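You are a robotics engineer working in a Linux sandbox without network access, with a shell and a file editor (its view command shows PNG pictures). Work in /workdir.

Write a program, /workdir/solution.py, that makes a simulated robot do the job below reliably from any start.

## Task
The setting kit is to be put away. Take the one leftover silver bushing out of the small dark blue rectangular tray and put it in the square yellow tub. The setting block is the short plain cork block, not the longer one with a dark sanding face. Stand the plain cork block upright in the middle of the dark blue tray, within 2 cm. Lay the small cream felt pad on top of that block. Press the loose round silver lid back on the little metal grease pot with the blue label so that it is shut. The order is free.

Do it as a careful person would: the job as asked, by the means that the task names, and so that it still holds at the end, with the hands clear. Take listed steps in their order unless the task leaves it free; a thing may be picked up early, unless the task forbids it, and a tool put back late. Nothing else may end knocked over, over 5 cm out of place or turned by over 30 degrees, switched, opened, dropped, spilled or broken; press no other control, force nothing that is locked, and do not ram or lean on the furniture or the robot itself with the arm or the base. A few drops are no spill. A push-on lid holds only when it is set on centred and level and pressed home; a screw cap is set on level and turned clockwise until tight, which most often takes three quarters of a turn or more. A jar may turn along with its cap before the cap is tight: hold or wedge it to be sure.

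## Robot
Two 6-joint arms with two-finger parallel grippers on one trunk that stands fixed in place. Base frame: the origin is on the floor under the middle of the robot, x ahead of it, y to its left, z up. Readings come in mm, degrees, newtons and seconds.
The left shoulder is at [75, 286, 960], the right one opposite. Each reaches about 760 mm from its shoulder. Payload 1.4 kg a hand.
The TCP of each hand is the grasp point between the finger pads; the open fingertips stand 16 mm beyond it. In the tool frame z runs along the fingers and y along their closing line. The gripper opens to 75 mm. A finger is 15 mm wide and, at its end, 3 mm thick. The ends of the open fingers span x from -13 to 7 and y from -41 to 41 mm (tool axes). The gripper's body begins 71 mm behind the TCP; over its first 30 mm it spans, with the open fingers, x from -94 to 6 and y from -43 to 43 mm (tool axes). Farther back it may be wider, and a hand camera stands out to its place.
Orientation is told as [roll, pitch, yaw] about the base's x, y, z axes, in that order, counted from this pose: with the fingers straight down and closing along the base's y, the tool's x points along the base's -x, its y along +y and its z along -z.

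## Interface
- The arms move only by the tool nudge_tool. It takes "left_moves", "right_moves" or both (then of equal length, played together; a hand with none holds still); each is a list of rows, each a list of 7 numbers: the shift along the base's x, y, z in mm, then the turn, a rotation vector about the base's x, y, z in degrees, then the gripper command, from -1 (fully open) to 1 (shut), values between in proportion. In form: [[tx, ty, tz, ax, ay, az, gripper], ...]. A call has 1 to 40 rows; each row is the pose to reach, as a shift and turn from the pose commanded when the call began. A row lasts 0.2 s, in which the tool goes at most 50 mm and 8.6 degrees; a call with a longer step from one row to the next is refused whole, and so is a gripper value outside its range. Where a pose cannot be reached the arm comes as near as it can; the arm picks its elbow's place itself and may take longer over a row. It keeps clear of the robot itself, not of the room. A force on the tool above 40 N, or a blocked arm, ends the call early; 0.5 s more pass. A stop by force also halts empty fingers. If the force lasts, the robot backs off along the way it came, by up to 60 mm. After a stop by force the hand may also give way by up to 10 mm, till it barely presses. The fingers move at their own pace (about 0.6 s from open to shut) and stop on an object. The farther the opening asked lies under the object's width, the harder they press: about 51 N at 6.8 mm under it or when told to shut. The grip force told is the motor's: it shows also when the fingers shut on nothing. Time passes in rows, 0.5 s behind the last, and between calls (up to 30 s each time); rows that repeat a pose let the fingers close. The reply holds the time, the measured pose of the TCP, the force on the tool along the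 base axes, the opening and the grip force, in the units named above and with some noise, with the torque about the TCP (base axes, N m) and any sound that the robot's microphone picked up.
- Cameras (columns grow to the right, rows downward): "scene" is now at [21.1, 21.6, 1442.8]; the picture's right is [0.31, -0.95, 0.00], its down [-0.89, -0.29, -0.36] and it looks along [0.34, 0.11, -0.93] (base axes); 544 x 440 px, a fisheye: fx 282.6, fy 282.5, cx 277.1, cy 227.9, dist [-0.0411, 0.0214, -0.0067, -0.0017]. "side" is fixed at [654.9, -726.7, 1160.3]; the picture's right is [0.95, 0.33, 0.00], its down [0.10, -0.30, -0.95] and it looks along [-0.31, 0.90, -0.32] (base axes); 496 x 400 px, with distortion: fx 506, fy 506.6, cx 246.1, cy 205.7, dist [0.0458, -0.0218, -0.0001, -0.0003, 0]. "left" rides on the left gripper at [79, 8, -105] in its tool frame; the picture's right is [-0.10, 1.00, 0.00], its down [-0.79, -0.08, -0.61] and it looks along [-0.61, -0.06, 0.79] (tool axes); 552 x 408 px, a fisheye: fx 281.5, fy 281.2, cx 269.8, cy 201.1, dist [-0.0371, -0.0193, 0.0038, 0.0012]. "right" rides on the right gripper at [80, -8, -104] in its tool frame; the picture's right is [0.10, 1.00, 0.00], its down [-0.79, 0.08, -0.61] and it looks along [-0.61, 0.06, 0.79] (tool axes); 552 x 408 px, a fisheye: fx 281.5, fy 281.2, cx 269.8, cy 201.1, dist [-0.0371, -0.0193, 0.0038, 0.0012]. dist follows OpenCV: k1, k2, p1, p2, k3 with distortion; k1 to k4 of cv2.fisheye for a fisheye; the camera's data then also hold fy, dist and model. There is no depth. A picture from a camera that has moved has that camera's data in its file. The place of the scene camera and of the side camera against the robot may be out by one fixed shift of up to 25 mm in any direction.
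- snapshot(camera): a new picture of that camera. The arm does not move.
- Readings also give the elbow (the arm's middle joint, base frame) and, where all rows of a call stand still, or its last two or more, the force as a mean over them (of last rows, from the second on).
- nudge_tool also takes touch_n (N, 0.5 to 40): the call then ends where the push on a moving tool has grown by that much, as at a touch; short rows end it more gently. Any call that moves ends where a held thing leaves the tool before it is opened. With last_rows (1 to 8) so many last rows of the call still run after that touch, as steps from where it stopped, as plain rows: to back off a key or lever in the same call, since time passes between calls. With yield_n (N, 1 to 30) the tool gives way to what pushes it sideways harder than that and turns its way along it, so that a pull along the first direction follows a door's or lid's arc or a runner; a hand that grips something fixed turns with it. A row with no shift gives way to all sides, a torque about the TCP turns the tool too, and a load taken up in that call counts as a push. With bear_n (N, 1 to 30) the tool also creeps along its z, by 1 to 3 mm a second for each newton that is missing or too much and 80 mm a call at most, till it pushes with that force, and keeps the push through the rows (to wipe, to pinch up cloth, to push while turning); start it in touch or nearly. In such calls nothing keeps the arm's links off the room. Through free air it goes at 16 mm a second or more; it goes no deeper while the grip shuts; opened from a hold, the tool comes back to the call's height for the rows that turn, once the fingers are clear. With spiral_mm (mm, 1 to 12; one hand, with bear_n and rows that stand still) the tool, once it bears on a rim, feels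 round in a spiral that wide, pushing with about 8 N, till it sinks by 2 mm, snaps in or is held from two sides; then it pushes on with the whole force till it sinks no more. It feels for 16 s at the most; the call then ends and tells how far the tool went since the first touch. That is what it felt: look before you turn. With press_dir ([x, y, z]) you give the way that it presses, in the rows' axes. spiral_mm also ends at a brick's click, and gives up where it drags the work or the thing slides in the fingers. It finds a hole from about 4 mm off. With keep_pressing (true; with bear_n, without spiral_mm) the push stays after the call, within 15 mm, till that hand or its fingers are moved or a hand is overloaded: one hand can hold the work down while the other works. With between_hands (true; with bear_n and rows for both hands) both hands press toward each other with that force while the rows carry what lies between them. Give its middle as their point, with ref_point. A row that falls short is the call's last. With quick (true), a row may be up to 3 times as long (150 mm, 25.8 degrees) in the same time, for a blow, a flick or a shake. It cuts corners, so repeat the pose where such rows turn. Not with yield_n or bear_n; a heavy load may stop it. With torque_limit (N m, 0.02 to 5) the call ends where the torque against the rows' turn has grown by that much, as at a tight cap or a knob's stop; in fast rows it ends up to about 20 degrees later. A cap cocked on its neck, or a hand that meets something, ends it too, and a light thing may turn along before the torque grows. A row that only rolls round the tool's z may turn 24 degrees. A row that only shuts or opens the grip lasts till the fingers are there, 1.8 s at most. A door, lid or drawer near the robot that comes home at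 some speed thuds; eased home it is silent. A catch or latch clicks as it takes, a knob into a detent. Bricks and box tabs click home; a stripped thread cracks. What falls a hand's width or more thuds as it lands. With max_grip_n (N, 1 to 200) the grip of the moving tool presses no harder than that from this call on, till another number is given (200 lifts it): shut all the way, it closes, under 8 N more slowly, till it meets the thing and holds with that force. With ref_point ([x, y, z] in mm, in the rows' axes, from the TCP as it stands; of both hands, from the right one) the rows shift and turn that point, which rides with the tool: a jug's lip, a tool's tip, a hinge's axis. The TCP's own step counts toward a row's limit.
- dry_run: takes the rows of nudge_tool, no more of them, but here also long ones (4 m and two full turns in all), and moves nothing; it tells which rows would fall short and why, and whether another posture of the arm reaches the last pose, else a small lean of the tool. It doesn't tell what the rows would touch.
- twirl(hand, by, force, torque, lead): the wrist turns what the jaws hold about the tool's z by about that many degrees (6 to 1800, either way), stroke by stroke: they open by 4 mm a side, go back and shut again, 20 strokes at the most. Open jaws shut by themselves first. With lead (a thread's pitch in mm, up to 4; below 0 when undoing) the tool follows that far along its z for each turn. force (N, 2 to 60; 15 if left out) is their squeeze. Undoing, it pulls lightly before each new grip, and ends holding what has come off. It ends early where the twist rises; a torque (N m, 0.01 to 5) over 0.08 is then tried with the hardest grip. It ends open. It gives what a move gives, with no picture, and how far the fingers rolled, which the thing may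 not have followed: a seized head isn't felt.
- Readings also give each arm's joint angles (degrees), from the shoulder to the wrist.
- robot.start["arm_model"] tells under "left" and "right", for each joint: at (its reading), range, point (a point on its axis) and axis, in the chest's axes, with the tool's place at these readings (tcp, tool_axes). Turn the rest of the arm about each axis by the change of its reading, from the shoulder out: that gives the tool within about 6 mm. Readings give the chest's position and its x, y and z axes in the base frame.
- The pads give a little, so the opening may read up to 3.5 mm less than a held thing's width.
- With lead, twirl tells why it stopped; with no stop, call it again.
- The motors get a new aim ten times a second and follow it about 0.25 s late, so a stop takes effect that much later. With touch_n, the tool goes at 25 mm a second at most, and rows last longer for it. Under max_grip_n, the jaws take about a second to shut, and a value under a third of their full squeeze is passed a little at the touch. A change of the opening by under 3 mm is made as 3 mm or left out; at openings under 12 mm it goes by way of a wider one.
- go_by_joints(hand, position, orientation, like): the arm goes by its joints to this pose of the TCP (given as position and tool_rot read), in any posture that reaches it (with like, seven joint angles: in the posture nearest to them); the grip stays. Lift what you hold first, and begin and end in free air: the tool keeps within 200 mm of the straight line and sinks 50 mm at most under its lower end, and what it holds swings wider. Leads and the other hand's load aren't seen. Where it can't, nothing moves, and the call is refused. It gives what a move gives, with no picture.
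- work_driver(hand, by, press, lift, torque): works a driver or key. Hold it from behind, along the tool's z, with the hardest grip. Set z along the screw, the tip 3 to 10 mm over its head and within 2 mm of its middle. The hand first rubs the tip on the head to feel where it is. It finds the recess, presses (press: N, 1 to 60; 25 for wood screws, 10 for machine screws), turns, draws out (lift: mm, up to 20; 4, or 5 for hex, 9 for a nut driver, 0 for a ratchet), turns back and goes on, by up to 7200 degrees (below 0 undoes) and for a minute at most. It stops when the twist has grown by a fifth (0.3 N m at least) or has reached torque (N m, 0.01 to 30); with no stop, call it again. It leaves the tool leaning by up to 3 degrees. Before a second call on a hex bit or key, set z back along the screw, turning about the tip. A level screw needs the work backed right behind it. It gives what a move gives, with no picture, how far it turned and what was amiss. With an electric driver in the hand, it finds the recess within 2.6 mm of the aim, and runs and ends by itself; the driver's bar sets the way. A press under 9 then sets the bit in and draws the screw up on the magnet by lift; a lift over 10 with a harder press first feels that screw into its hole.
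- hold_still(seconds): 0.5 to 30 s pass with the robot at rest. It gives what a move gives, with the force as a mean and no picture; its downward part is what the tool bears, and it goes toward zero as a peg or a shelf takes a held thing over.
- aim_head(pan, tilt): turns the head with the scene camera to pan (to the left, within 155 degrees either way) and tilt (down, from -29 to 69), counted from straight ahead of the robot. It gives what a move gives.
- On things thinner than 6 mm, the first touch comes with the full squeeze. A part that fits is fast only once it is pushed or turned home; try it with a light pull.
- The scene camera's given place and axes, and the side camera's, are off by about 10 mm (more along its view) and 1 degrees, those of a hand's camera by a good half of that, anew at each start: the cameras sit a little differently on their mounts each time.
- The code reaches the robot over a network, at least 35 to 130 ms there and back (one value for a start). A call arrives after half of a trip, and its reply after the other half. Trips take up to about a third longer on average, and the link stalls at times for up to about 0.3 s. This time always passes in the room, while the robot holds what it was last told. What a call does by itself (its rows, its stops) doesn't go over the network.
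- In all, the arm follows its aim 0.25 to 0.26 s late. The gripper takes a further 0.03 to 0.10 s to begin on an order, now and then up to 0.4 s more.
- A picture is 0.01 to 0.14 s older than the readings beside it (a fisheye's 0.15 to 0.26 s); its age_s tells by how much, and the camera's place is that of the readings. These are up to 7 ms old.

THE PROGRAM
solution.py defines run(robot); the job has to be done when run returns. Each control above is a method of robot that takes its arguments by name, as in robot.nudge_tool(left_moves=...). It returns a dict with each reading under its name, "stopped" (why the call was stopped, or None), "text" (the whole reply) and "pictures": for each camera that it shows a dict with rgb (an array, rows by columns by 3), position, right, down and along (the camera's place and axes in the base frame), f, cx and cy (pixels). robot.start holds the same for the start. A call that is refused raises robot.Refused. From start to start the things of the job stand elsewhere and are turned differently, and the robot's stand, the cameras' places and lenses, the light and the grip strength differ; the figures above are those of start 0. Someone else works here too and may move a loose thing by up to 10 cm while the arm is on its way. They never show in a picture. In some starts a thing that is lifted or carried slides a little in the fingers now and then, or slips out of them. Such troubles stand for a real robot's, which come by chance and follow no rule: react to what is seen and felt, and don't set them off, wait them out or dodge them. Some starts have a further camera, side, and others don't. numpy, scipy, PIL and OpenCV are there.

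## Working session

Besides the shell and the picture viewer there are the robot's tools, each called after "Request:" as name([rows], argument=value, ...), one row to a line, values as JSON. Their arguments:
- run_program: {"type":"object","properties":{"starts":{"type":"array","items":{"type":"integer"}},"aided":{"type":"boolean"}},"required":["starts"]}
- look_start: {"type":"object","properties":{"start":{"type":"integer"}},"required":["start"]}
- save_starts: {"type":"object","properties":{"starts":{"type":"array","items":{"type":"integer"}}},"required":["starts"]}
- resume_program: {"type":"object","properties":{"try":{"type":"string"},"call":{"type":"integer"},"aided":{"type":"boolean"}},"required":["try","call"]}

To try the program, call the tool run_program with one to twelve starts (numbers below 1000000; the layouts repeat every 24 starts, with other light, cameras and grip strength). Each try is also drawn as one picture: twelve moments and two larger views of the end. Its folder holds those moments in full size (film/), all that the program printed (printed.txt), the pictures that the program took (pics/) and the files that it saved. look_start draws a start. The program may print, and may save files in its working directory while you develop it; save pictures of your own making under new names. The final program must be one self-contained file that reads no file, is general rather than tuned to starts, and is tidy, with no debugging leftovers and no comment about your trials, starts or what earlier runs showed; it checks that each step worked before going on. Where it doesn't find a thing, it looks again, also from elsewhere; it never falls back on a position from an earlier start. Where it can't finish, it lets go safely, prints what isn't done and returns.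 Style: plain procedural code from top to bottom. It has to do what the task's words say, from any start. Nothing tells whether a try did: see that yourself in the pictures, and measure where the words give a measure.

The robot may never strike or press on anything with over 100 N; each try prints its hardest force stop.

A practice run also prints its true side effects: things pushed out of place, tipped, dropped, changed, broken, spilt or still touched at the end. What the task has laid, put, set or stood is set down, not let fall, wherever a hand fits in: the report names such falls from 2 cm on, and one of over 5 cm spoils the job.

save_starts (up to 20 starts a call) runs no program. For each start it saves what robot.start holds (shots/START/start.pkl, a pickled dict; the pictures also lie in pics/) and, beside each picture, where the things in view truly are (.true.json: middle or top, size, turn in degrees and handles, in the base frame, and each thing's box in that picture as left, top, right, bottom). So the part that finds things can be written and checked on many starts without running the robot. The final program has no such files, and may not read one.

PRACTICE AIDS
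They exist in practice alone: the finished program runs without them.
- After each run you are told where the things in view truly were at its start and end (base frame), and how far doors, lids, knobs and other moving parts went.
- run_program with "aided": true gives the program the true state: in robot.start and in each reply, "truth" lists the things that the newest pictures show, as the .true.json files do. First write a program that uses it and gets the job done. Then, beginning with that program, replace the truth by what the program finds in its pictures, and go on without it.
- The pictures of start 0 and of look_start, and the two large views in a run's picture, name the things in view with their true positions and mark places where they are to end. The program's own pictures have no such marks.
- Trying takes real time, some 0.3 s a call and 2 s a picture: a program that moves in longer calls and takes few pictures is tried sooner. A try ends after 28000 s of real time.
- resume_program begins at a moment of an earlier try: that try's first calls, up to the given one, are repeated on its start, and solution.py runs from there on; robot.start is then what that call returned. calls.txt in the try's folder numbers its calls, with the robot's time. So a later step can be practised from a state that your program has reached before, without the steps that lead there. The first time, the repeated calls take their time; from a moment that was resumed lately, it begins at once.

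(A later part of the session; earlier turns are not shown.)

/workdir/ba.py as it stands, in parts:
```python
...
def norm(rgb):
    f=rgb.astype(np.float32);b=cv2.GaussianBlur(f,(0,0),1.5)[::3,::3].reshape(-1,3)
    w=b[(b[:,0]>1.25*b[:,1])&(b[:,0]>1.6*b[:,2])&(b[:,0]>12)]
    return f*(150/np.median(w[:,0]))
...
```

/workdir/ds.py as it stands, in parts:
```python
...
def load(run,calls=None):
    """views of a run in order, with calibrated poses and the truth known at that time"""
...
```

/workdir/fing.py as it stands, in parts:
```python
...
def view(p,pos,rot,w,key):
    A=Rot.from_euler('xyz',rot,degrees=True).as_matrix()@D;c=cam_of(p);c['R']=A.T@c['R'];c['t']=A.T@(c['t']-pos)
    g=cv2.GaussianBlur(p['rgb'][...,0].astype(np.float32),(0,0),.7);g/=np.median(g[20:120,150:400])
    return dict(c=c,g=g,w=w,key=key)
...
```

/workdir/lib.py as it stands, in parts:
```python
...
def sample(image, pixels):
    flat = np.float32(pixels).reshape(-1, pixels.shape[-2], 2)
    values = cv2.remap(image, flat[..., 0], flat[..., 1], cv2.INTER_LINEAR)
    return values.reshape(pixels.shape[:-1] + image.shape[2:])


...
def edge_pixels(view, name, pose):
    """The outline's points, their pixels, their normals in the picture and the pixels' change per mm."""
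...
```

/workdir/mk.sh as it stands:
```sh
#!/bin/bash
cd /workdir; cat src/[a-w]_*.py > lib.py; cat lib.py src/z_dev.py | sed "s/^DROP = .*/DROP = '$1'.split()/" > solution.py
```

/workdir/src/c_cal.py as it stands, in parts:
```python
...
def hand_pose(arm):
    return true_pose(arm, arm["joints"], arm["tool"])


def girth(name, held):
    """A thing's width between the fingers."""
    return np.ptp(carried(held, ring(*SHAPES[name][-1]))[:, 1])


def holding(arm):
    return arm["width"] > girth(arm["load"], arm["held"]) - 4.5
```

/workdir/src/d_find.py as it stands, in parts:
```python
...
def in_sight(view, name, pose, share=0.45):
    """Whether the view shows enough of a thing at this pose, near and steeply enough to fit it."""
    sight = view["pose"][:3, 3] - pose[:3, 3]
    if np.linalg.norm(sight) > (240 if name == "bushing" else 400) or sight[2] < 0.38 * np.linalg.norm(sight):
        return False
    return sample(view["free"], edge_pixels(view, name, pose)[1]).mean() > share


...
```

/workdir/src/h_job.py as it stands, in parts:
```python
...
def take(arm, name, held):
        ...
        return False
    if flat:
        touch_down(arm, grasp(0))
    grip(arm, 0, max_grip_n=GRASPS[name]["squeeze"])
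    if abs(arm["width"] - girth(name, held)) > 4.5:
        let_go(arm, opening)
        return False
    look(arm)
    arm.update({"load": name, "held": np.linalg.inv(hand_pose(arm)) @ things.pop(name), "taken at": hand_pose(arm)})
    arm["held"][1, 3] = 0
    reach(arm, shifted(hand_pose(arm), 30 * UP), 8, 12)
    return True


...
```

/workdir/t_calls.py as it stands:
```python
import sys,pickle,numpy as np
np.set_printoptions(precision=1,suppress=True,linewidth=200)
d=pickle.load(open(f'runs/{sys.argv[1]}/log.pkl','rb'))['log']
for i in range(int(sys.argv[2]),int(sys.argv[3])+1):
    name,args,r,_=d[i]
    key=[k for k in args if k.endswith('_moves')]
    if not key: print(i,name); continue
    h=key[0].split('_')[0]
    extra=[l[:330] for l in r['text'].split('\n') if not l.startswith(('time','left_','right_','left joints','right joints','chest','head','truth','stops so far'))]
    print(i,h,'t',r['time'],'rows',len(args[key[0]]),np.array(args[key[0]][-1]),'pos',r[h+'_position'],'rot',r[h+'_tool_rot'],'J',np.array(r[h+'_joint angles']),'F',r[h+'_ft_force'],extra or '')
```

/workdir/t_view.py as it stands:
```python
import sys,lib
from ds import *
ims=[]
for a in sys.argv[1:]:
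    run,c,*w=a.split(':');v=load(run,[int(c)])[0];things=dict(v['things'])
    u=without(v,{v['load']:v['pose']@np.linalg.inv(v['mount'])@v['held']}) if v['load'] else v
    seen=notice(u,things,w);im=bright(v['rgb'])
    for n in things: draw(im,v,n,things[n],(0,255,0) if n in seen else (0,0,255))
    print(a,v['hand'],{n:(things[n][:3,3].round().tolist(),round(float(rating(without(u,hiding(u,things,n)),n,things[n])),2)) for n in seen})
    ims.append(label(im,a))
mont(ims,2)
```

Request:
run_program(starts=[69,74,75,76,77,78,79,80,81], aided=true)

```text
start 69: the program ran to its end; ended at 285 s after 142 calls; force stops 0; side effects: none; picture: runs/022_start69/film.png
truly, at the start (base frame, mm): tuner bushing middle [363.0, -52.0, 775.0], turned -13.0 degrees; parts tub middle [612.0, -176.0, 795.0], turned -12.0 degrees; plain cork block middle [475.0, -248.0, 782.0], turned -58.0 degrees; bit tray middle [376.0, -53.0, 769.0], turned -75.0 degrees; felt pad middle [451.0, -164.0, 762.0], turned -83.0 degrees; grease pot middle [465.0, 124.0, 776.0], turned 157.0 degrees; lid middle [470.0, 180.0, 765.0], turned -90.0 degrees; guitar pick middle [631.0, 258.0, 761.0], turned 60.0 degrees; guitar pick middle [633.0, 384.0, 761.0], turned -40.0 degrees; guitar pick middle [659.0, 328.0, 761.0], turned 10.0 degrees
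truly, at the end (base frame, mm): tuner bushing middle [605.0, -172.0, 769.0], turned 99.0 degrees; parts tub middle [612.0, -176.0, 795.0], turned -12.0 degrees; plain cork block middle [376.0, -53.0, 790.0], turned 7.0 degrees; bit tray middle [376.0, -53.0, 769.0], turned -75.0 degrees; felt pad middle [377.0, -53.0, 815.0], turned -78.0 degrees; grease pot middle [419.0, 153.0, 776.0], turned 144.0 degrees; lid middle [419.0, 153.0, 792.0], turned -90.0 degrees; guitar pick middle [633.0, 384.0, 761.0], turned -40.0 degrees; guitar pick middle [648.0, 441.0, 761.0], turned -90.0 degrees; guitar pick middle [631.0, 258.0, 761.0], turned 60.0 degrees; guitar pick middle [659.0, 328.0, 761.0], turned 10.0 degrees; sanding block middle [670.0, -380.0, 773.0], turned -20.0 degrees
truly, parts that move: amp tone knob turns from 0 (shut) to 300 (open) degrees: 150 at the start, 150 to 150 on the way, 150 at the end
take failed lid 30; heard snap 62; round bushing True 69; calls 143 pictures 36 cpu 30 MB 312 snap 1

start 74: the program ran to its end; ended at 290 s after 141 calls; force stops 0; side effects: none; picture: runs/022_start74/film.png
truly, at the start (base frame, mm): tuner bushing middle [382.0, -101.0, 775.0], turned 95.0 degrees; parts tub middle [580.0, -134.0, 795.0], turned 57.0 degrees; plain cork block middle [322.0, -325.0, 782.0], turned -98.0 degrees; bit tray middle [379.0, -89.0, 769.0], turned 33.0 degrees; felt pad middle [505.0, -274.0, 762.0], turned -84.0 degrees; grease pot middle [399.0, 233.0, 776.0], turned -34.0 degrees; lid middle [420.0, 180.0, 765.0], turned -90.0 degrees; guitar pick middle [581.0, 258.0, 761.0], turned 60.0 degrees; guitar pick middle [583.0, 384.0, 761.0], turned -40.0 degrees; guitar pick middle [609.0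, 328.0, 761.0], turned 10.0 degrees; guitar pick middle [598.0, 441.0, 761.0], turned -90.0 degrees; sanding block middle [620.0, -380.0, 773.0], turned -20.0 degrees
truly, at the end (base frame, mm): tuner bushing middle [573.0, -144.0, 769.0], turned 120.0 degrees; parts tub middle [580.0, -134.0, 795.0], turned 57.0 degrees; plain cork block middle [377.0, -89.0, 790.0], turned -57.0 degrees; bit tray middle [379.0, -89.0, 769.0], turned 33.0 degrees; felt pad middle [379.0, -87.0, 815.0], turned -142.0 degrees; grease pot middle [396.0, 234.0, 776.0], turned -33.0 degrees; lid middle [396.0, 234.0, 792.0], turned -75.0 degrees; guitar pick middle [583.0, 384.0, 761.0], turned -40.0 degrees; guitar pick middle [598.0, 441.0, 761.0], turned -90.0 degrees; guitar pick middle [581.0, 258.0, 761.0], turned 60.0 degrees; sanding block middle [620.0, -380.0, 773.0], turned -20.0 degrees; guitar pick middle [609.0, 328.0, 761.0], turned 10.0 degrees; cross screwdriver middle [600.0, -610.0, 775.0], turned -82.0 degrees; guitar jack plug middle [680.0, 378.0, 767.0], turned 177.0 degrees
heard snap 57; calls 142 pictures 34 cpu 30 MB 312 snap 1

start 75: the program ran to its end; ended at 296 s after 147 calls; force stops 0; side effects: none; picture: runs/022_start75/film.png
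truly, at the start (base frame, mm): tuner bushing middle [473.0, -27.0, 775.0], turned -24.0 degrees; parts tub middle [621.0, -272.0, 795.0], turned 179.0 degrees; plain cork block middle [479.0, -281.0, 782.0], turned 175.0 degrees; bit tray middle [485.0, -30.0, 769.0], turned -86.0 degrees; felt pad middle [568.0, -153.0, 762.0], turned -158.0 degrees; grease pot middle [426.0, 56.0, 776.0], turned 150.0 degrees; lid middle [470.0, 180.0, 765.0], turned -90.0 degrees
truly, at the end (base frame, mm): tuner bushing middle [618.0, -269.0, 769.0], turned -117.0 degrees; parts tub middle [621.0, -272.0, 795.0], turned 179.0 degrees; plain cork block middle [488.0, -32.0, 790.0], turned -178.0 degrees; bit tray middle [485.0, -30.0, 769.0], turned -86.0 degrees; felt pad middle [491.0, -32.0, 815.0], turned -101.0 degrees; grease pot middle [426.0, 55.0, 776.0], turned 150.0 degrees; lid middle [426.0, 55.0, 792.0], turned -106.0 degrees; sanding block middle [670.0, -380.0, 773.0], turned -20.0 degrees; guitar pick middle [631.0, 258.0, 761.0], turned 60.0 degrees; guitar pick middle [659.0, 328.0, 761.0], turned 10.0 degrees; cross screwdriver middle [650.0, -610.0, 775.0], turned -82.0 degrees
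heard snap 56; round bushing True 63; calls 148 pictures 35 cpu 29 MB 313 snap 1

start 76: the program ran to its end; ended at 308 s after 146 calls; force stops 0; side effects: none; picture: runs/022_start76/film.png
truly, at the start (base frame, mm): tuner bushing middle [387.0, 100.0, 775.0], turned -132.0 degrees; parts tub middle [643.0, -153.0, 795.0], turned -163.0 degrees; plain cork block middle [468.0, -261.0, 782.0], turned 54.0 degrees; bit tray middle [380.0, 89.0, 769.0], turned 166.0 degrees; felt pad middle [465.0, -100.0, 762.0], turned -74.0 degrees; grease pot middle [462.0, 97.0, 776.0], turned -176.0 degrees; lid middle [470.0, 230.0, 765.0], turned -90.0 degrees; guitar pick middle [633.0, 434.0, 761.0], turned -40.0 degrees
truly, at the end (base frame, mm): tuner bushing middle [663.0, -164.0, 769.0], turned -142.0 degrees; parts tub middle [643.0, -153.0, 795.0], turned -163.0 degrees; plain cork block middle [380.0, 88.0, 790.0], turned 93.0 degrees; bit tray middle [381.0, 89.0, 769.0], turned 166.0 degrees; felt pad middle [383.0, 90.0, 815.0], turned 8.0 degrees; grease pot middle [460.0, 99.0, 776.0], turned -176.0 degrees; lid middle [460.0, 99.0, 792.0], turned -106.0 degrees; guitar pick middle [633.0, 434.0, 761.0], turned -40.0 degrees; guitar pick middle [631.0, 308.0, 761.0], turned 60.0 degrees; guitar pick middle [648.0, 491.0, 761.0], turned -90.0 degrees; guitar pick middle [659.0, 378.0, 761.0], turned 10.0 degrees; cross screwdriver middle [650.0, -560.0, 775.0], turned -82.0 degrees; sanding block middle [670.0, -330.0, 773.0], turned -20.0 degrees
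truly, parts that move: amp volume knob turns from 0 (shut) to 300 (open) degrees: 0 at the start, 0 to 0 on the way, 0 at the end
heard snap 58; calls 147 pictures 34 cpu 28 MB 312 snap 1

start 77: the program ran to its end; ended at 290 s after 143 calls; force stops 0; side effects: none; picture: runs/022_start77/film.png
truly, at the start (base frame, mm): tuner bushing middle [456.0, -10.0, 775.0], turned 142.0 degrees; parts tub middle [576.0, -235.0, 795.0], turned 99.0 degrees; plain cork block middle [337.0, -206.0, 782.0], turned 31.0 degrees; bit tray middle [445.0, -4.0, 769.0], turned 80.0 degrees; felt pad middle [476.0, -313.0, 762.0], turned -136.0 degrees; grease pot middle [415.0, 122.0, 776.0], turned 82.0 degrees; lid middle [420.0, 180.0, 765.0], turned -90.0 degrees; guitar pick middle [581.0, 258.0, 761.0], turned 60.0 degrees; guitar pick middle [583.0, 384.0, 761.0], turned -40.0 degrees; guitar pick middle [609.0, 328.0, 761.0], turned 10.0 degrees; guitar pick middle [598.0, 441.0, 761.0], turned -90.0 degrees
truly, at the end (base frame, mm): tuner bushing middle [575.0, -235.0, 771.0], turned 159.0 degrees; parts tub middle [576.0, -235.0, 795.0], turned 99.0 degrees; plain cork block middle [445.0, -2.0, 790.0], turned 162.0 degrees; bit tray middle [445.0, -4.0, 769.0], turned 80.0 degrees; felt pad middle [446.0, -2.0, 815.0], turned -101.0 degrees; grease pot middle [414.0, 123.0, 776.0], turned 82.0 degrees; lid middle [414.0, 123.0, 792.0], turned -150.0 degrees; guitar pick middle [583.0, 384.0, 761.0], turned -40.0 degrees; guitar pick middle [598.0, 441.0, 761.0], turned -90.0 degrees; guitar pick middle [581.0, 258.0, 761.0], turned 60.0 degrees; sanding block middle [620.0, -380.0, 773.0], turned -20.0 degrees; guitar pick middle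 [609.0, 328.0, 761.0], turned 10.0 degrees; cross screwdriver middle [600.0, -610.0, 775.0], turned -82.0 degrees; guitar jack plug middle [680.0, 378.0, 767.0], turned 177.0 degrees
heard snap 56; round bushing True 64; calls 144 pictures 35 cpu 29 MB 311 snap 1

start 78: the program ran to its end; ended at 328 s after 161 calls; force stops 0; side effects: none; picture: runs/022_start78/film.png
truly, at the start (base frame, mm): tuner bushing middle [452.0, 16.0, 775.0], turned -151.0 degrees; parts tub middle [702.0, -227.0, 795.0], turned 81.0 degrees; plain cork block middle [378.0, -207.0, 782.0], turned -65.0 degrees; bit tray middle [442.0, 8.0, 769.0], turned 147.0 degrees; felt pad middle [538.0, -236.0, 762.0], turned -55.0 degrees; grease pot middle [510.0, 101.0, 776.0], turned 54.0 degrees; lid middle [520.0, 230.0, 765.0], turned -90.0 degrees
truly, at the end (base frame, mm): tuner bushing middle [720.0, -226.0, 769.0], turned 108.0 degrees; parts tub middle [701.0, -229.0, 795.0], turned 82.0 degrees; plain cork block middle [440.0, 8.0, 790.0], turned -113.0 degrees; bit tray middle [442.0, 8.0, 769.0], turned 147.0 degrees; felt pad middle [442.0, 8.0, 815.0], turned -7.0 degrees; grease pot middle [510.0, 99.0, 776.0], turned 54.0 degrees; lid middle [510.0, 99.0, 792.0], turned -106.0 degrees; guitar pick middle [683.0, 434.0, 761.0], turned -40.0 degrees
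truly, parts that move: amp volume knob turns from 0 (shut) to 300 (open) degrees: 0 at the start, 0 to 0 on the way, 0 at the end; amp tone knob turns from 0 (shut) to 300 (open) degrees: 150 at the start, 150 to 150 on the way, 150 at the end; amp gain knob turns from 0 (shut) to 300 (open) degrees: 90 at the start, 90 to 90 on the way, 90 at the end
heard snap 53; round bushing True 59;   STOP 130 stopped in row 6 (right hand): the held thing left the tool; the commanded pose is now the measured one
put failed pad 131; round pad True 135; calls 162 pictures 40 cpu 34 MB 311 snap 1

start 79: the program ran to its end; ended at 339 s after 171 calls; force stops 0; side effects: none; picture: runs/022_start79/film.png
truly, at the start (base frame, mm): tuner bushing middle [357.0, -53.0, 775.0], turned 164.0 degrees; parts tub middle [568.0, -84.0, 795.0], turned -87.0 degrees; plain cork block middle [502.0, -297.0, 782.0], turned -140.0 degrees; bit tray middle [344.0, -52.0, 769.0], turned 102.0 degrees; felt pad middle [539.0, -158.0, 762.0], turned 32.0 degrees; grease pot middle [398.0, 41.0, 776.0], turned 61.0 degrees; lid middle [470.0, 230.0, 765.0], turned -90.0 degrees
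truly, at the end (base frame, mm): tuner bushing middle [564.0, -85.0, 771.0], turned 161.0 degrees; parts tub middle [568.0, -84.0, 795.0], turned -87.0 degrees; plain cork block middle [344.0, -51.0, 790.0], turned 5.0 degrees; bit tray middle [344.0, -52.0, 769.0], turned 102.0 degrees; felt pad middle [341.0, -47.0, 815.0], turned 100.0 degrees; grease pot middle [399.0, 39.0, 776.0], turned 61.0 degrees; guitar pick middle [631.0, 308.0, 761.0], turned 60.0 degrees; lid middle [399.0, 39.0, 792.0], turned -109.0 degrees; cross screwdriver middle [650.0, -560.0, 775.0], turned -82.0 degrees; sanding block middle [670.0, -330.0, 773.0], turned -20.0 degrees
heard snap 59; round bushing True 66; round pad True 128; take failed pad 128; round pad True 140; take failed pad 140; calls 172 pictures 43 cpu 32 MB 310 snap 1

start 80: the program ran to its end; ended at 316 s after 150 calls; force stops 0; side effects: none; picture: runs/022_start80/film.png
truly, at the start (base frame, mm): tuner bushing middle [332.0, 53.0, 775.0], turned 15.0 degrees; parts tub middle [545.0, -139.0, 795.0], turned 3.0 degrees; plain cork block middle [390.0, -344.0, 782.0], turned -67.0 degrees; bit tray middle [343.0, 58.0, 769.0], turned -47.0 degrees; felt pad middle [509.0, -294.0, 762.0], turned -146.0 degrees; grease pot middle [501.0, 2.0, 776.0], turned 54.0 degrees; lid middle [420.0, 180.0, 765.0], turned -90.0 degrees; sanding block middle [620.0, -380.0, 773.0], turned -20.0 degrees
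truly, at the end (base frame, mm): tuner bushing middle [542.0, -139.0, 771.0], turned -22.0 degrees; parts tub middle [545.0, -139.0, 795.0], turned 3.0 degrees; plain cork block middle [346.0, 60.0, 790.0], turned 32.0 degrees; bit tray middle [343.0, 58.0, 769.0], turned -47.0 degrees; felt pad middle [347.0, 62.0, 815.0], turned -67.0 degrees; grease pot middle [500.0, 3.0, 776.0], turned 54.0 degrees; guitar pick middle [583.0, 384.0, 761.0], turned -40.0 degrees; guitar pick middle [598.0, 441.0, 761.0], turned -90.0 degrees; guitar pick middle [581.0, 258.0, 761.0], turned 60.0 degrees; sanding block middle [620.0, -380.0, 773.0], turned -20.0 degrees; guitar pick middle [609.0, 328.0, 761.0], turned 10.0 degrees; cross screwdriver middle [600.0, -610.0, 775.0], turned -82.0 degrees; guitar jack plug middle [680.0, 378.0, 767.0], turned 177.0 degrees
heard snap 57; round bushing True 63; calls 151 pictures 35 cpu 32 MB 311 snap 1

start 81: the program ran to its end; ended at 286 s after 144 calls; force stops 0; side effects: none; picture: runs/022_start81/film.png
truly, at the start (base frame, mm): tuner bushing middle [421.0, -89.0, 775.0], turned 18.0 degrees; parts tub middle [589.0, -197.0, 795.0], turned -160.0 degrees; plain cork block middle [401.0, -308.0, 782.0], turned 25.0 degrees; bit tray middle [432.0, -83.0, 769.0], turned -44.0 degrees; felt pad middle [483.0, -246.0, 762.0], turned 97.0 degrees; grease pot middle [489.0, 129.0, 776.0], turned 95.0 degrees; lid middle [420.0, 180.0, 765.0], turned -90.0 degrees; sanding block middle [620.0, -380.0, 773.0], turned -20.0 degrees; guitar pick middle [581.0, 258.0, 761.0], turned 60.0 degrees
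truly, at the end (base frame, mm): tuner bushing middle [593.0, -195.0, 771.0], turned -8.0 degrees; parts tub middle [589.0, -197.0, 795.0], turned -160.0 degrees; plain cork block middle [431.0, -82.0, 790.0], turned 46.0 degrees; bit tray middle [432.0, -83.0, 769.0], turned -44.0 degrees; felt pad middle [432.0, -82.0, 815.0], turned -37.0 degrees; grease pot middle [491.0, 129.0, 776.0], turned 95.0 degrees; guitar pick middle [583.0, 384.0, 761.0], turned -40.0 degrees; guitar pick middle [598.0, 441.0, 761.0], turned -90.0 degrees; lid middle [491.0, 129.0, 792.0], turned -90.0 degrees; guitar pick middle [581.0, 258.0, 761.0], turned 60.0 degrees; guitar pick middle [609.0, 328.0, 761.0], turned 10.0 degrees; sanding block middle [620.0, -380.0, 773.0], turned -20.0 degrees; cross screwdriver middle [600.0, -610.0, 775.0], turned -82.0 degrees; guitar jack plug middle [680.0, 378.0, 767.0], turned 177.0 degrees
heard snap 58; take failed block 88; calls 145 pictures 35 cpu 30 MB 312 snap 1
```

```bash
cd /workdir; cat t_slide.py; python3 t_calls.py 022_start78 126 131 | cut -c1-250; python3 - <<'E'
import pickle
for run,a,b in (('022_start78',124,134),('021_start70',126,134),('017_start51',130,137),('017_start51',155,162)):
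    d=pickle.load(open(f'/workdir/runs/{run}/log.pkl','rb'))['log']
    for i in range(a,b):
        T={t['name']:t for t in d[i][2].get('truth') or []}
        r=d[i][2]
        print(i,d[i][0][:5],r['right_position'],r['right_gripper_width'],r['right_grip_force'],T['felt pad']['centre'] if 'felt pad' in T else None,T['felt pad']['foot_top_z'] if 'felt pad' in T else None)
    print()
E
```

```text
import sys
from ds import *
for d in sorted(sum([glob.glob(f'runs/{r}_*/log.pkl') for r in sys.argv[1:]],[])):
    L=pickle.load(open(d,'rb'))['log'];prev={};out=[];tilts={}
    for i,l in enumerate(L):
        if 'left_position' not in l[2]: continue
        for h,(load,held,op) in zip(('left','right'),l[3]):
            if not load: prev.pop(h,None);continue
            t=[t for t in l[2].get('truth') or [] if t['name']==NM[load]]
            if not t: continue
            tool=read_pose(l[2],h);c=carried(np.linalg.inv(tool),t[0]['centre']);tilt=t[0]['tilt']
            tilts[load]=max(tilts.get(load,0),tilt)
            if h in prev:
                c0,tool0,t0,i0=prev[h]
                if abs(c[2]-c0[2])>2.8 or abs(tilt-t0)>4: out.append(f"{load}[{i0}-{i}] {(c-c0).round().astype(int)} move {np.linalg.norm(tool[:3,3]-tool0[:3,3]):.0f} tilt {t0}>{tilt}")
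            prev[h]=c,tool,tilt,i
    print(d[5:-8].replace('start',''),list(tilts.values()),'; '.join(out)[:330])
126 right t 259.2 rows 4 [0. 0. 0. 0. 0. 0. 1.] pos [533.5, -230.5, 776.3] rot [-2.8, -21.1, -58.2] J [ 10.8  55.2   0.   69.5  50.2 110.7  68.6] F [-1.3, -0.4, 1.0] 
127 snapshot
128 right t 261.8 rows 9 [ 5.8  1.1 41.8  0.3 -1.3 -0.   1. ] pos [532.7, -231.5, 802.7] rot [-3.2, -20.9, -58.1] J [ 10.7  53.1   0.   67.1  55.1 110.6  68.5] F [2.9, 0.5, -2.1] 
129 right t 264.0 rows 8 [-0.3 -0.1 61.  -0.   0.1  0.   1. ] pos [533.5, -231.1, 863.1] rot [-3.2, -20.9, -58.1] J [ 10.7  50.1   0.   58.6  66.6 110.6  68.5] F [1.1, -0.1, -2.1] 
130 right t 266.6 rows 16 [-100.1  237.4   17.     0.2    1.3   52.7    1. ] pos [515.9, -153.3, 867.0] rot [-3.9, -20.1, -41.6] J [ 20.1  49.8   0.   58.3  65.7 109.5  61.3] F [-7.9, -4.0, -1.5] ['stopped in row 6 (right hand): the held thing left t
131 right t 268.4 rows 4 [ 0.   0.   0.   0.   0.   0.  -0.6] pos [515.6, -152.8, 867.5] rot [-4.0, -20.0, -41.5] J [ 20.2  49.8   0.   58.1  65.9 109.5  61.3] F [-3.9, -2.1, -1.0] 
124 nudge [534.2, -230.9, 776.1] 58.1 0.1 [538.0, -236.0, 762.0] [760.0, 764.0]
125 nudge [534.7, -231.2, 776.3] 58.1 0.0 [538.0, -236.0, 762.0] [760.0, 764.0]
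126 nudge [533.5, -230.5, 776.3] 34.6 10.8 [537.0, -237.0, 762.0] [760.0, 765.0]Traceback (most recent call last):
  File "<stdin>", line 7, in <module>
KeyError: 'right_position'
```

```bash
cd /workdir; python3 - <<'E'
import pickle
for run,a,b in (('022_start78',126,132),('021_start70',128,133),('017_start51',130,137),('017_start51',155,162)):
    d=pickle.load(open(f'/workdir/runs/{run}/log.pkl','rb'))['log']
    for i in range(a,b):
        T={t['name']:t for t in d[i][2].get('truth') or []}
        r=d[i][2]
        if 'right_position' not in r: continue
        p=T.get('felt pad',{})
        print(i,r['right_position'],r['right_gripper_width'],r['right_grip_force'],p.get('centre'),p.get('foot_top_z'),p.get('tilt'))
    print()
E
OMP_NUM_THREADS=1 python3 t_slide.py 016 017 019 021 022 | awk 'length($0)>45' | cut -c1-260
```

```text
126 [533.5, -230.5, 776.3] 34.6 10.8 [537.0, -237.0, 762.0] [760.0, 765.0] 0
128 [532.7, -231.5, 802.7] 34.6 10.8 [536.0, -237.0, 788.0] [785.0, 790.0] 1
129 [533.5, -231.1, 863.1] 34.6 10.3 [537.0, -237.0, 848.0] [846.0, 851.0] 1
130 [515.9, -153.3, 867.0] 7.3 0.0 [526.0, -204.0, 762.0] [760.0, 764.0] 0
131 [515.6, -152.8, 867.5] 59.4 0.0 [526.0, -204.0, 762.0] [760.0, 764.0] 0

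128 [497.6, -241.4, 777.7] 34.8 9.9 [497.0, -243.0, 762.0] [760.0, 765.0] 0
130 [495.8, -241.0, 804.4] 34.8 10.1 [495.0, -243.0, 788.0] [786.0, 790.0] 1
131 [496.5, -240.7, 865.1] 34.6 9.8 [500.0, -242.0, 848.0] [846.0, 850.0] 1
132 [496.9, -240.5, 866.0] 61.6 0.1 [501.0, -242.0, 762.0] [760.0, 764.0] 0

130 [563.1, -155.6, 773.7] 58.0 0.1 [568.0, -153.0, 762.0] [760.0, 764.0] 0
131 [563.4, -155.2, 774.2] 58.0 0.0 [568.0, -153.0, 762.0] [760.0, 764.0] 0
132 [563.0, -155.5, 774.2] 34.6 7.1 [567.0, -153.0, 762.0] [760.0, 765.0] 0
134 [562.1, -155.6, 799.7] 34.6 6.9 [566.0, -153.0, 787.0] [785.0, 789.0] 1
135 [563.8, -154.9, 856.9] 4.9 0.1 [566.0, -152.0, 762.0] [760.0, 764.0] 0
136 [565.8, -155.3, 883.2] 0.0 43.1 [566.0, -152.0, 762.0] [760.0, 764.0] 0

155 [561.8, -154.6, 774.4] 58.0 0.0 [566.0, -152.0, 762.0] [760.0, 764.0] 0
156 [561.8, -155.0, 774.3] 34.6 7.1 [566.0, -151.0, 762.0] [760.0, 764.0] 0
158 [561.5, -154.7, 801.0] 34.6 7.1 [565.0, -152.0, 788.0] [786.0, 790.0] 0
159 [563.3, -153.8, 880.9] 34.6 7.4 [567.0, -151.0, 868.0] [866.0, 870.0] 0
160 [487.7, -42.9, 889.6] 21.8 0.1 [494.0, -35.0, 815.0] [813.0, 817.0] 0
161 [483.7, -35.7, 891.7] 0.0 39.7 [494.0, -35.0, 815.0] [813.0, 817.0] 0

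016_36 [1, 9, 1, 2] bushing[81-82] [10  6 -6] move 206 tilt 4>8; pad[181-182] [ 7 -1 -5] move 96 tilt 2>2
016_37 [1, 11, 1, 1] bushing[71-72] [ 2  3 -3] move 116 tilt 0>10
016_39 [9, 20, 2] lid[95-96] [ 0  0 -1] move 3 tilt 4>9; lid[96-97] [-1 -1 -2] move 6 tilt 9>3; lid[97-98] [ 2 -1  6] move 8 tilt 3>3; bushing[115-116] [-7 -5 -5] move 308 tilt 0>20; block[139-141] [0 0 6] move 26 tilt 1>2
016_40 [1, 10, 1, 1] bushing[78-79] [ 3 11 -1] move 329 tilt 0>10
016_42 [1, 16, 0, 1] bushing[75-76] [3 6 1] move 226 tilt 0>15
016_43 [3, 11, 1, 1] bushing[71-72] [ 4  6 -1] move 273 tilt 1>11
016_44 [1, 5, 1, 1] bushing[83-84] [-1  1 -1] move 136 tilt 0>5
016_45 [1, 16, 1, 1] bushing[78-79] [1 5 1] move 270 tilt 0>15; block[109-110] [7 1 4] move 216 tilt 1>0
017_39 [7, 20, 1, 1] lid[56-57] [-1  0 -2] move 3 tilt 1>6; lid[58-59] [2 0 4] move 4 tilt 7>6; bushing[77-78] [-7 -4 -4] move 313 tilt 1>20
017_46 [1, 25, 1, 1] bushing[69-70] [6 6 0] move 286 tilt 0>25
017_47 [1, 10, 3, 1] bushing[74-75] [-11  -3   2] move 368 tilt 0>10
017_48 [1, 15, 1, 0] bushing[79-80] [ 0  3 -1] move 234 tilt 0>14
017_49 [0, 11, 1, 1] bushing[71-72] [-2  3  3] move 234 tilt 0>10
017_50 [1, 15, 1, 1] bushing[69-70] [16  8  1] move 205 tilt 1>15
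017_51 [1, 10, 1, 1] bushing[78-79] [-1 -2 -2] move 280 tilt 1>10; block[102-103] [2 4 6] move 247 tilt 1>1; pad[134-135] [26 -2 78] move 57 tilt 1>0; pad[135-136] [10  0 24] move 26 tilt 0>0; pad[159-160] [ 18 -12  59] move 134 tilt 0>0; pad[160-161] [-2 20  
017_52 [1, 21, 1, 0] bushing[77-78] [  6  -2 -11] move 336 tilt 1>19; pad[129-130] [ 7 15 -4] move 213 tilt 0>0
017_53 [1, 10, 0, 1] bushing[77-78] [-1  1 -1] move 251 tilt 1>9
019_58 [17, 10, 1, 4] lid[59-60] [ 0  0 -1] move 3 tilt 5>16; lid[62-63] [3 1 3] move 137 tilt 16>16; bushing[118-119] [-2 -1 -1] move 276 tilt 0>10; block[146-147] [10 -2 -3] move 96 tilt 0>1
019_60 [1, 16, 6, 3] bushing[75-76] [ 43 -14  13] move 177 tilt 0>13; bushing[76-77] [-26  12 -18] move 12 tilt 13>9; pad[612-613] [  9  -1 -14] move 217 tilt 1>2
019_61 [1, 10, 1, 1] bushing[76-77] [ 3  2 -4] move 114 tilt 0>10
019_62 [1, 21, 1, 1] bushing[76-77] [-2  4  1] move 266 tilt 1>20
019_63 [6, 20, 1, 3] lid[57-58] [ 2 -2  5] move 5 tilt 6>5; bushing[77-78] [-7 -5 -4] move 311 tilt 1>20; pad[133-134] [-7  3  3] move 199 tilt 0>3
019_64 [1, 5, 0, 1] lid[56-57] [3 0 3] move 4 tilt 1>1; pad[127-128] [12  0 -4] move 223 tilt 0>1
019_65 [1, 5, 0, 0] bushing[71-72] [ 2  3 -2] move 152 tilt 0>5
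019_66 [6, 15, 1, 1] bushing[83-84] [4 8 1] move 224 tilt 0>15
021_58 [1, 10, 1, 1] lid[44-45] [-2  1  4] move 136 tilt 0>1; bushing[82-83] [-3 -1  0] move 278 tilt 0>10
021_60 [1, 10, 1, 2] bushing[76-77] [14  7 -3] move 205 tilt 5>9
021_67 [1, 11, 0, 1] bushing[88-89] [ 4  6 -1] move 272 tilt 0>11
021_68 [1, 15, 1, 1] bushing[89-90] [-2  0  1] move 138 tilt 1>14; block[114-115] [ 1 -3  4] move 269 tilt 0>1
021_69 [18, 15, 1, 1] lid[61-62] [-1  0 -1] move 3 tilt 1>9; lid[62-63] [0 0 0] move 2 tilt 9>17; bushing[123-124] [2 3 2] move 273 tilt 0>15
021_70 [1, 25, 2, 1] bushing[74-75] [ 6  7 -1] move 285 tilt 1>25; block[102-103] [ -2 -10   9] move 354 tilt 1>1
021_71 [1, 10, 1, 2] bushing[78-79] [-13  -3   3] move 368 tilt 0>10
021_72 [1, 15, 0, 2] bushing[76-77] [ 0  3 -2] move 234 tilt 1>14
021_73 [1, 10, 1, 2] lid[40-41] [1 0 5] move 40 tilt 0>1; bushing[78-79] [-1  3  2] move 235 tilt 0>10; block[103-104] [ 2 -6  5] move 104 tilt 0>1; pad[140-141] [-14  -5   4] move 252 tilt 0>1
022_69 [1, 15, 1, 1] bushing[81-82] [1 5 0] move 274 tilt 0>15
022_74 [1, 15, 1, 1] bushing[75-76] [16  8  0] move 202 tilt 1>14
022_75 [1, 11, 1, 1] bushing[76-77] [-1 -3 -3] move 280 tilt 0>10
022_76 [1, 20, 1, 1] bushing[76-77] [  5  -2 -10] move 339 tilt 1>19; pad[133-134] [-14   4   3] move 201 tilt 1>1
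022_78 [1, 30, 1, 1] bushing[71-72] [-1 -3 -5] move 315 tilt 1>30; pad[129-130] [ -2 -24  98] move 80 tilt 1>0
022_79 [1, 15, 1, 1] lid[44-45] [1 0 4] move 201 tilt 1>0; bushing[77-78] [2 4 1] move 204 tilt 1>15; pad[159-160] [ 3  3 -4] move 209 tilt 1>1
022_80 [1, 6, 1, 1] bushing[80-81] [ 2 -1 -4] move 278 tilt 0>6; block[106-107] [-4 -2  3] move 395 tilt 0>0
022_81 [1, 15, 1, 1] bushing[74-75] [-3 -1 -3] move 193 tilt 1>15
```

```bash
cd /workdir; python3 - <<'E'
s=open('src/c_cal.py').read()
s=s.replace('''    return arm["width"] > girth(arm["load"], arm["held"]) - 4.5''','''    return arm["width"] > arm["load width"] - 3''')
open('src/c_cal.py','w').write(s)
s=open('src/h_job.py').read()
s=s.replace('''    arm.update({"load": name, "held": np.linalg.inv(hand_pose(arm)) @ things.pop(name), "taken at": hand_pose(arm)})
''','''    arm.update({"load": name, "load width": arm["width"], "taken at": hand_pose(arm),
                "held": np.linalg.inv(hand_pose(arm)) @ things.pop(name)})
''')
open('src/h_job.py','w').write(s)
E
./mk.sh; ls runs/018_start54; f(){ awk -v a=$2 -v b=$3 '$1>=a && $1<=b' runs/$1/trace.txt | cut -c1-170 | grep -v "reach (10,)"; echo; }; f 022_start79 116 146; f 021_start73 36 64
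```

```text
calls.txt
film
film.png
log.pkl
pics
printed.txt
solution.py
trace.txt
 118    reach (4.0,) [ 528. -163.  836.] calls 1 err [-0.1  0.2 -0.1  0.4 -0.2  0. ] F [-1.3 -0.2  1.8] w 58.1 
 119    look ('pad',) ['pad', 'tub'] 
 120    reach (2,) [ 527. -164.  789.] calls 1 err [-0.2  0.2  0.  -1.2 -0.3 -1. ] F [ 0.1 -0.2  1.9] w 58.1 
 121    unmatched
 123    look ('pad',) [] 
 123 ROUND pad [ 536.1 -159.   760. ]
 127    look ('pad',) ['pad', 'sanding block', 'tub'] 
 127 TAKE pad right
 129    reach (4.0,) [ 529. -163.  836.] calls 1 err [-0.1  0.2  0.2 -1.4  1.8 -0. ] F [0.1 0.7 1.7] w 58.1 
 130    look ('pad',) ['pad', 'tub'] 
 134    reach (2,) [ 527. -164.  789.] calls 4 err [ 0.1 -0.3 -0.   0.8  0.5  0.4] F [ 3.3  1.  -2.1] w 58.1 
 135    look ('pad',) [] 
 135 ROUND pad [ 536.6 -159.1  760. ]
 139    look ('pad',) ['pad', 'sanding block', 'tub'] 
 139 TAKE pad right
 142    reach (4.0,) [ 529. -163.  836.] calls 1 err [ 0.   0.3  0.1 -0.5  0.2 -2. ] F [-0.6 -0.4  2. ] w 58.1 
 143    look ('pad',) ['pad', 'tub'] 
 144    reach (2,) [ 527. -164.  789.] calls 1 err [-0.1  0.3  0.1  0.1  1.1  0.2] F [0.6 0.  1.8] w 58.1 
 145    look ('pad',) ['pad'] 
 146    reach (2, 8) [ 525. -165.  784.] calls 1 err [-0.1  0.2 -0.1 -1.3  0.4 -1. ] F [0.  0.1 2.4] w 58.1 

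  36    press 5 err [-0.1  0.1 -0.1 -0.5  0.1  1.7] F [ 2.4 -2.   4.9] 
  37    press 1.5 err [-0.1  0.  -0.1 -0.5 -0.3  2. ] F [-0.4  0.3  1. ] 
  38    grip 0 w 37.0 err [-0.1 -0.  -0.2 -0.5 -0.3  2. ] 
  39    look () ['lid', 'pot'] 
  40    reach (8, 12) [418. 133. 808.] calls 1 err [ 0.2  0.5  0.1 -0.3  0.9 -2.5] F [ 1.3 -0.6 -2.1] w 37.0 
  40 PUT lid
  43    load [ 0.  -0.6 -0.  -0.6  0.1  7.2] support 0.92 shown 0.88 miss 0.24
  43    look ('pot',) ['block', 'pot', 'tray'] {'block': array([ 0.5, -2.5, -0. ])}
  44    reach (2, 12) [485.  93. 822.] calls 1 err [ 0.1 -0.2 -0.2 -0.5 -0.3  0.8] F [0.3 0.4 1. ] w 36.7 
  45    load [ 0.  -2.7 -0.  -1.9  0.   8.3] support 0.88 shown 0.90 miss 0.31
  45    look ('pot',) ['pot', 'tray'] 
  50    reach (0.7, 4, 6) [485.  93. 816.] calls 5 err [ 0.1  0.1  0.1 -0.4  0.5  0.1] F [ 0.4  0.1 -1.7] w 36.7 
  51    reach (0.7, 3, 1) [485.  93. 809.] calls 1 err [ 0.1  0.2 -0.  -1.5  0.2  2.3] F [-0.5  1.6  2.7] w 36.7 
  57    reach (0.7, 4, 6) [485.  93. 816.] calls 6 err [-0.1  0.2  0.  -1.2  0.2 -0.6] F [-0.1  1.5 -1.6] w 36.7 
  58    reach (0.7, 3, 1) [485.  93. 809.] calls 1 err [ 0.   0.2  0.1 -1.3  0.4  2.2] F [ 2.4 -1.4  2.7] w 36.7 
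  59    press 3 err [-0.   0.3  0.  -1.7  0.6  2.1] F [-0.8  0.4  2.7] 
  60    press 5 err [-0.   0.3  0.  -1.9  1.   1.5] F [-0.1  0.2  5.1] 
  61    press 7 err [-0.1  0.2  0.1 -1.9  1.3  1.1] F [ 2.7 -1.6  7.5] 
  62    press 9 err [ 0.1  0.3  0.  -2.1  0.7  0.7] F [ 1.3 -1.   8.4] 
  63    press 12 err [ 0.1  0.5  0.  -2.5  0.8 -0.8] F [ 1.  -0.9 12.7] ['heard: snap']
  64    press 1 err [-0.1  0.2  0.  -1.7  0.4  1. ] F [-2.7  0.9  0.6] 
```

```bash
cd /workdir; OMP_NUM_THREADS=1 python3 t_view.py 022_start79:119:pad 022_start79:123:pad 022_start79:135:pad 022_start79:145:pad
```

```text
022_start79:119:pad right {'pad': ([535.0, -160.0, 760.0], 0.83), 'tub': ([567.0, -84.0, 760.0], 0.93)}
022_start79:123:pad right {}
022_start79:135:pad right {}
022_start79:145:pad right {'pad': ([534.0, -160.0, 760.0], 0.7)}
```

View /tmp/m.png

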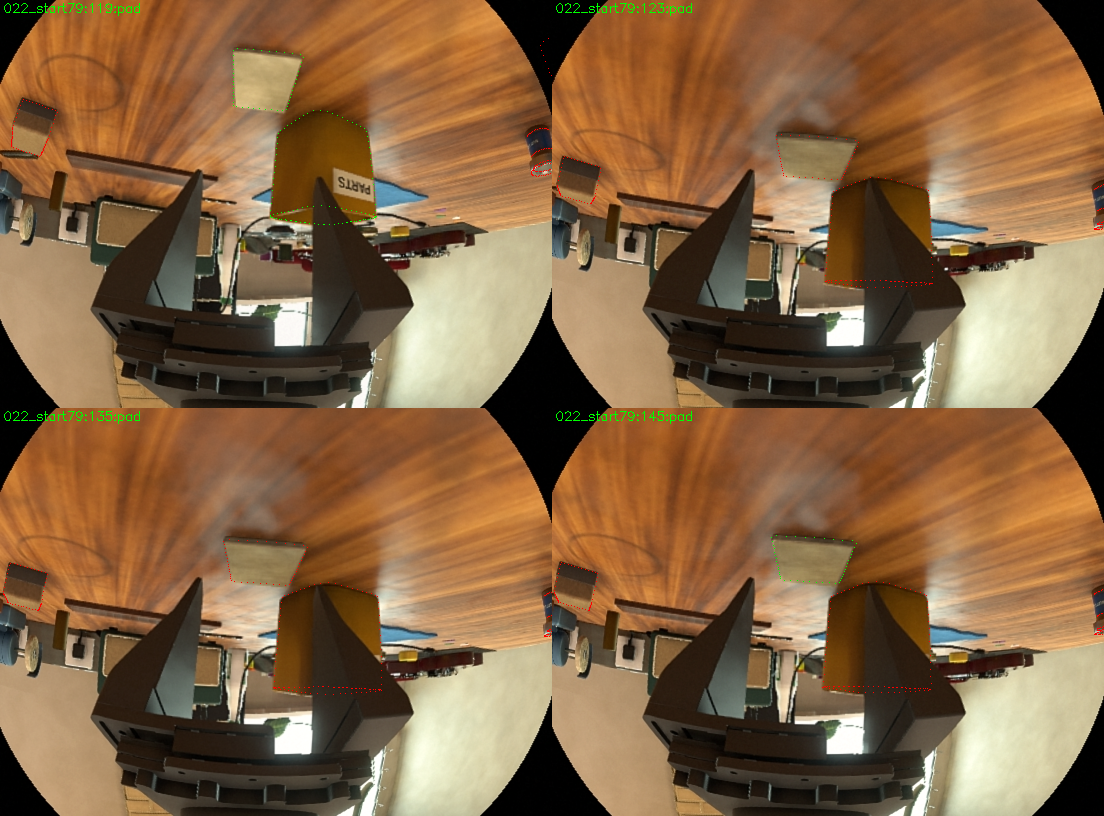

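```bash
cd /workdir; python3 - <<'E'
s=open('src/d_find.py').read()
old=s[s.index("    sight = view[\"pose\"][:3, 3] - pose[:3, 3]\n    if np.linalg.norm(sight) > (240"):s.index("    return sample(view[\"free\"], edge_pixels(view, name, pose)[1]).mean() > share")]
new='''    sight = view["pose"][:3, 3] - pose[:3, 3]
    distance = np.linalg.norm(sight)
    if distance > (240 if name == "bushing" else 400) or sight[2] < distance * (0.3 if distance < 180 else 0.38):
        return False
'''
s=s.replace(old,new)
open('src/d_find.py','w').write(s)
E
./mk.sh; OMP_NUM_THREADS=1 python3 t_view.py 022_start79:123:pad 022_start79:135:pad 022_start79:145:pad
```

```text
022_start79:123:pad right {'pad': ([534.0, -160.0, 760.0], 0.73)}
022_start79:135:pad right {'pad': ([534.0, -160.0, 760.0], 0.75)}
022_start79:145:pad right {'pad': ([534.0, -160.0, 760.0], 0.7)}
```

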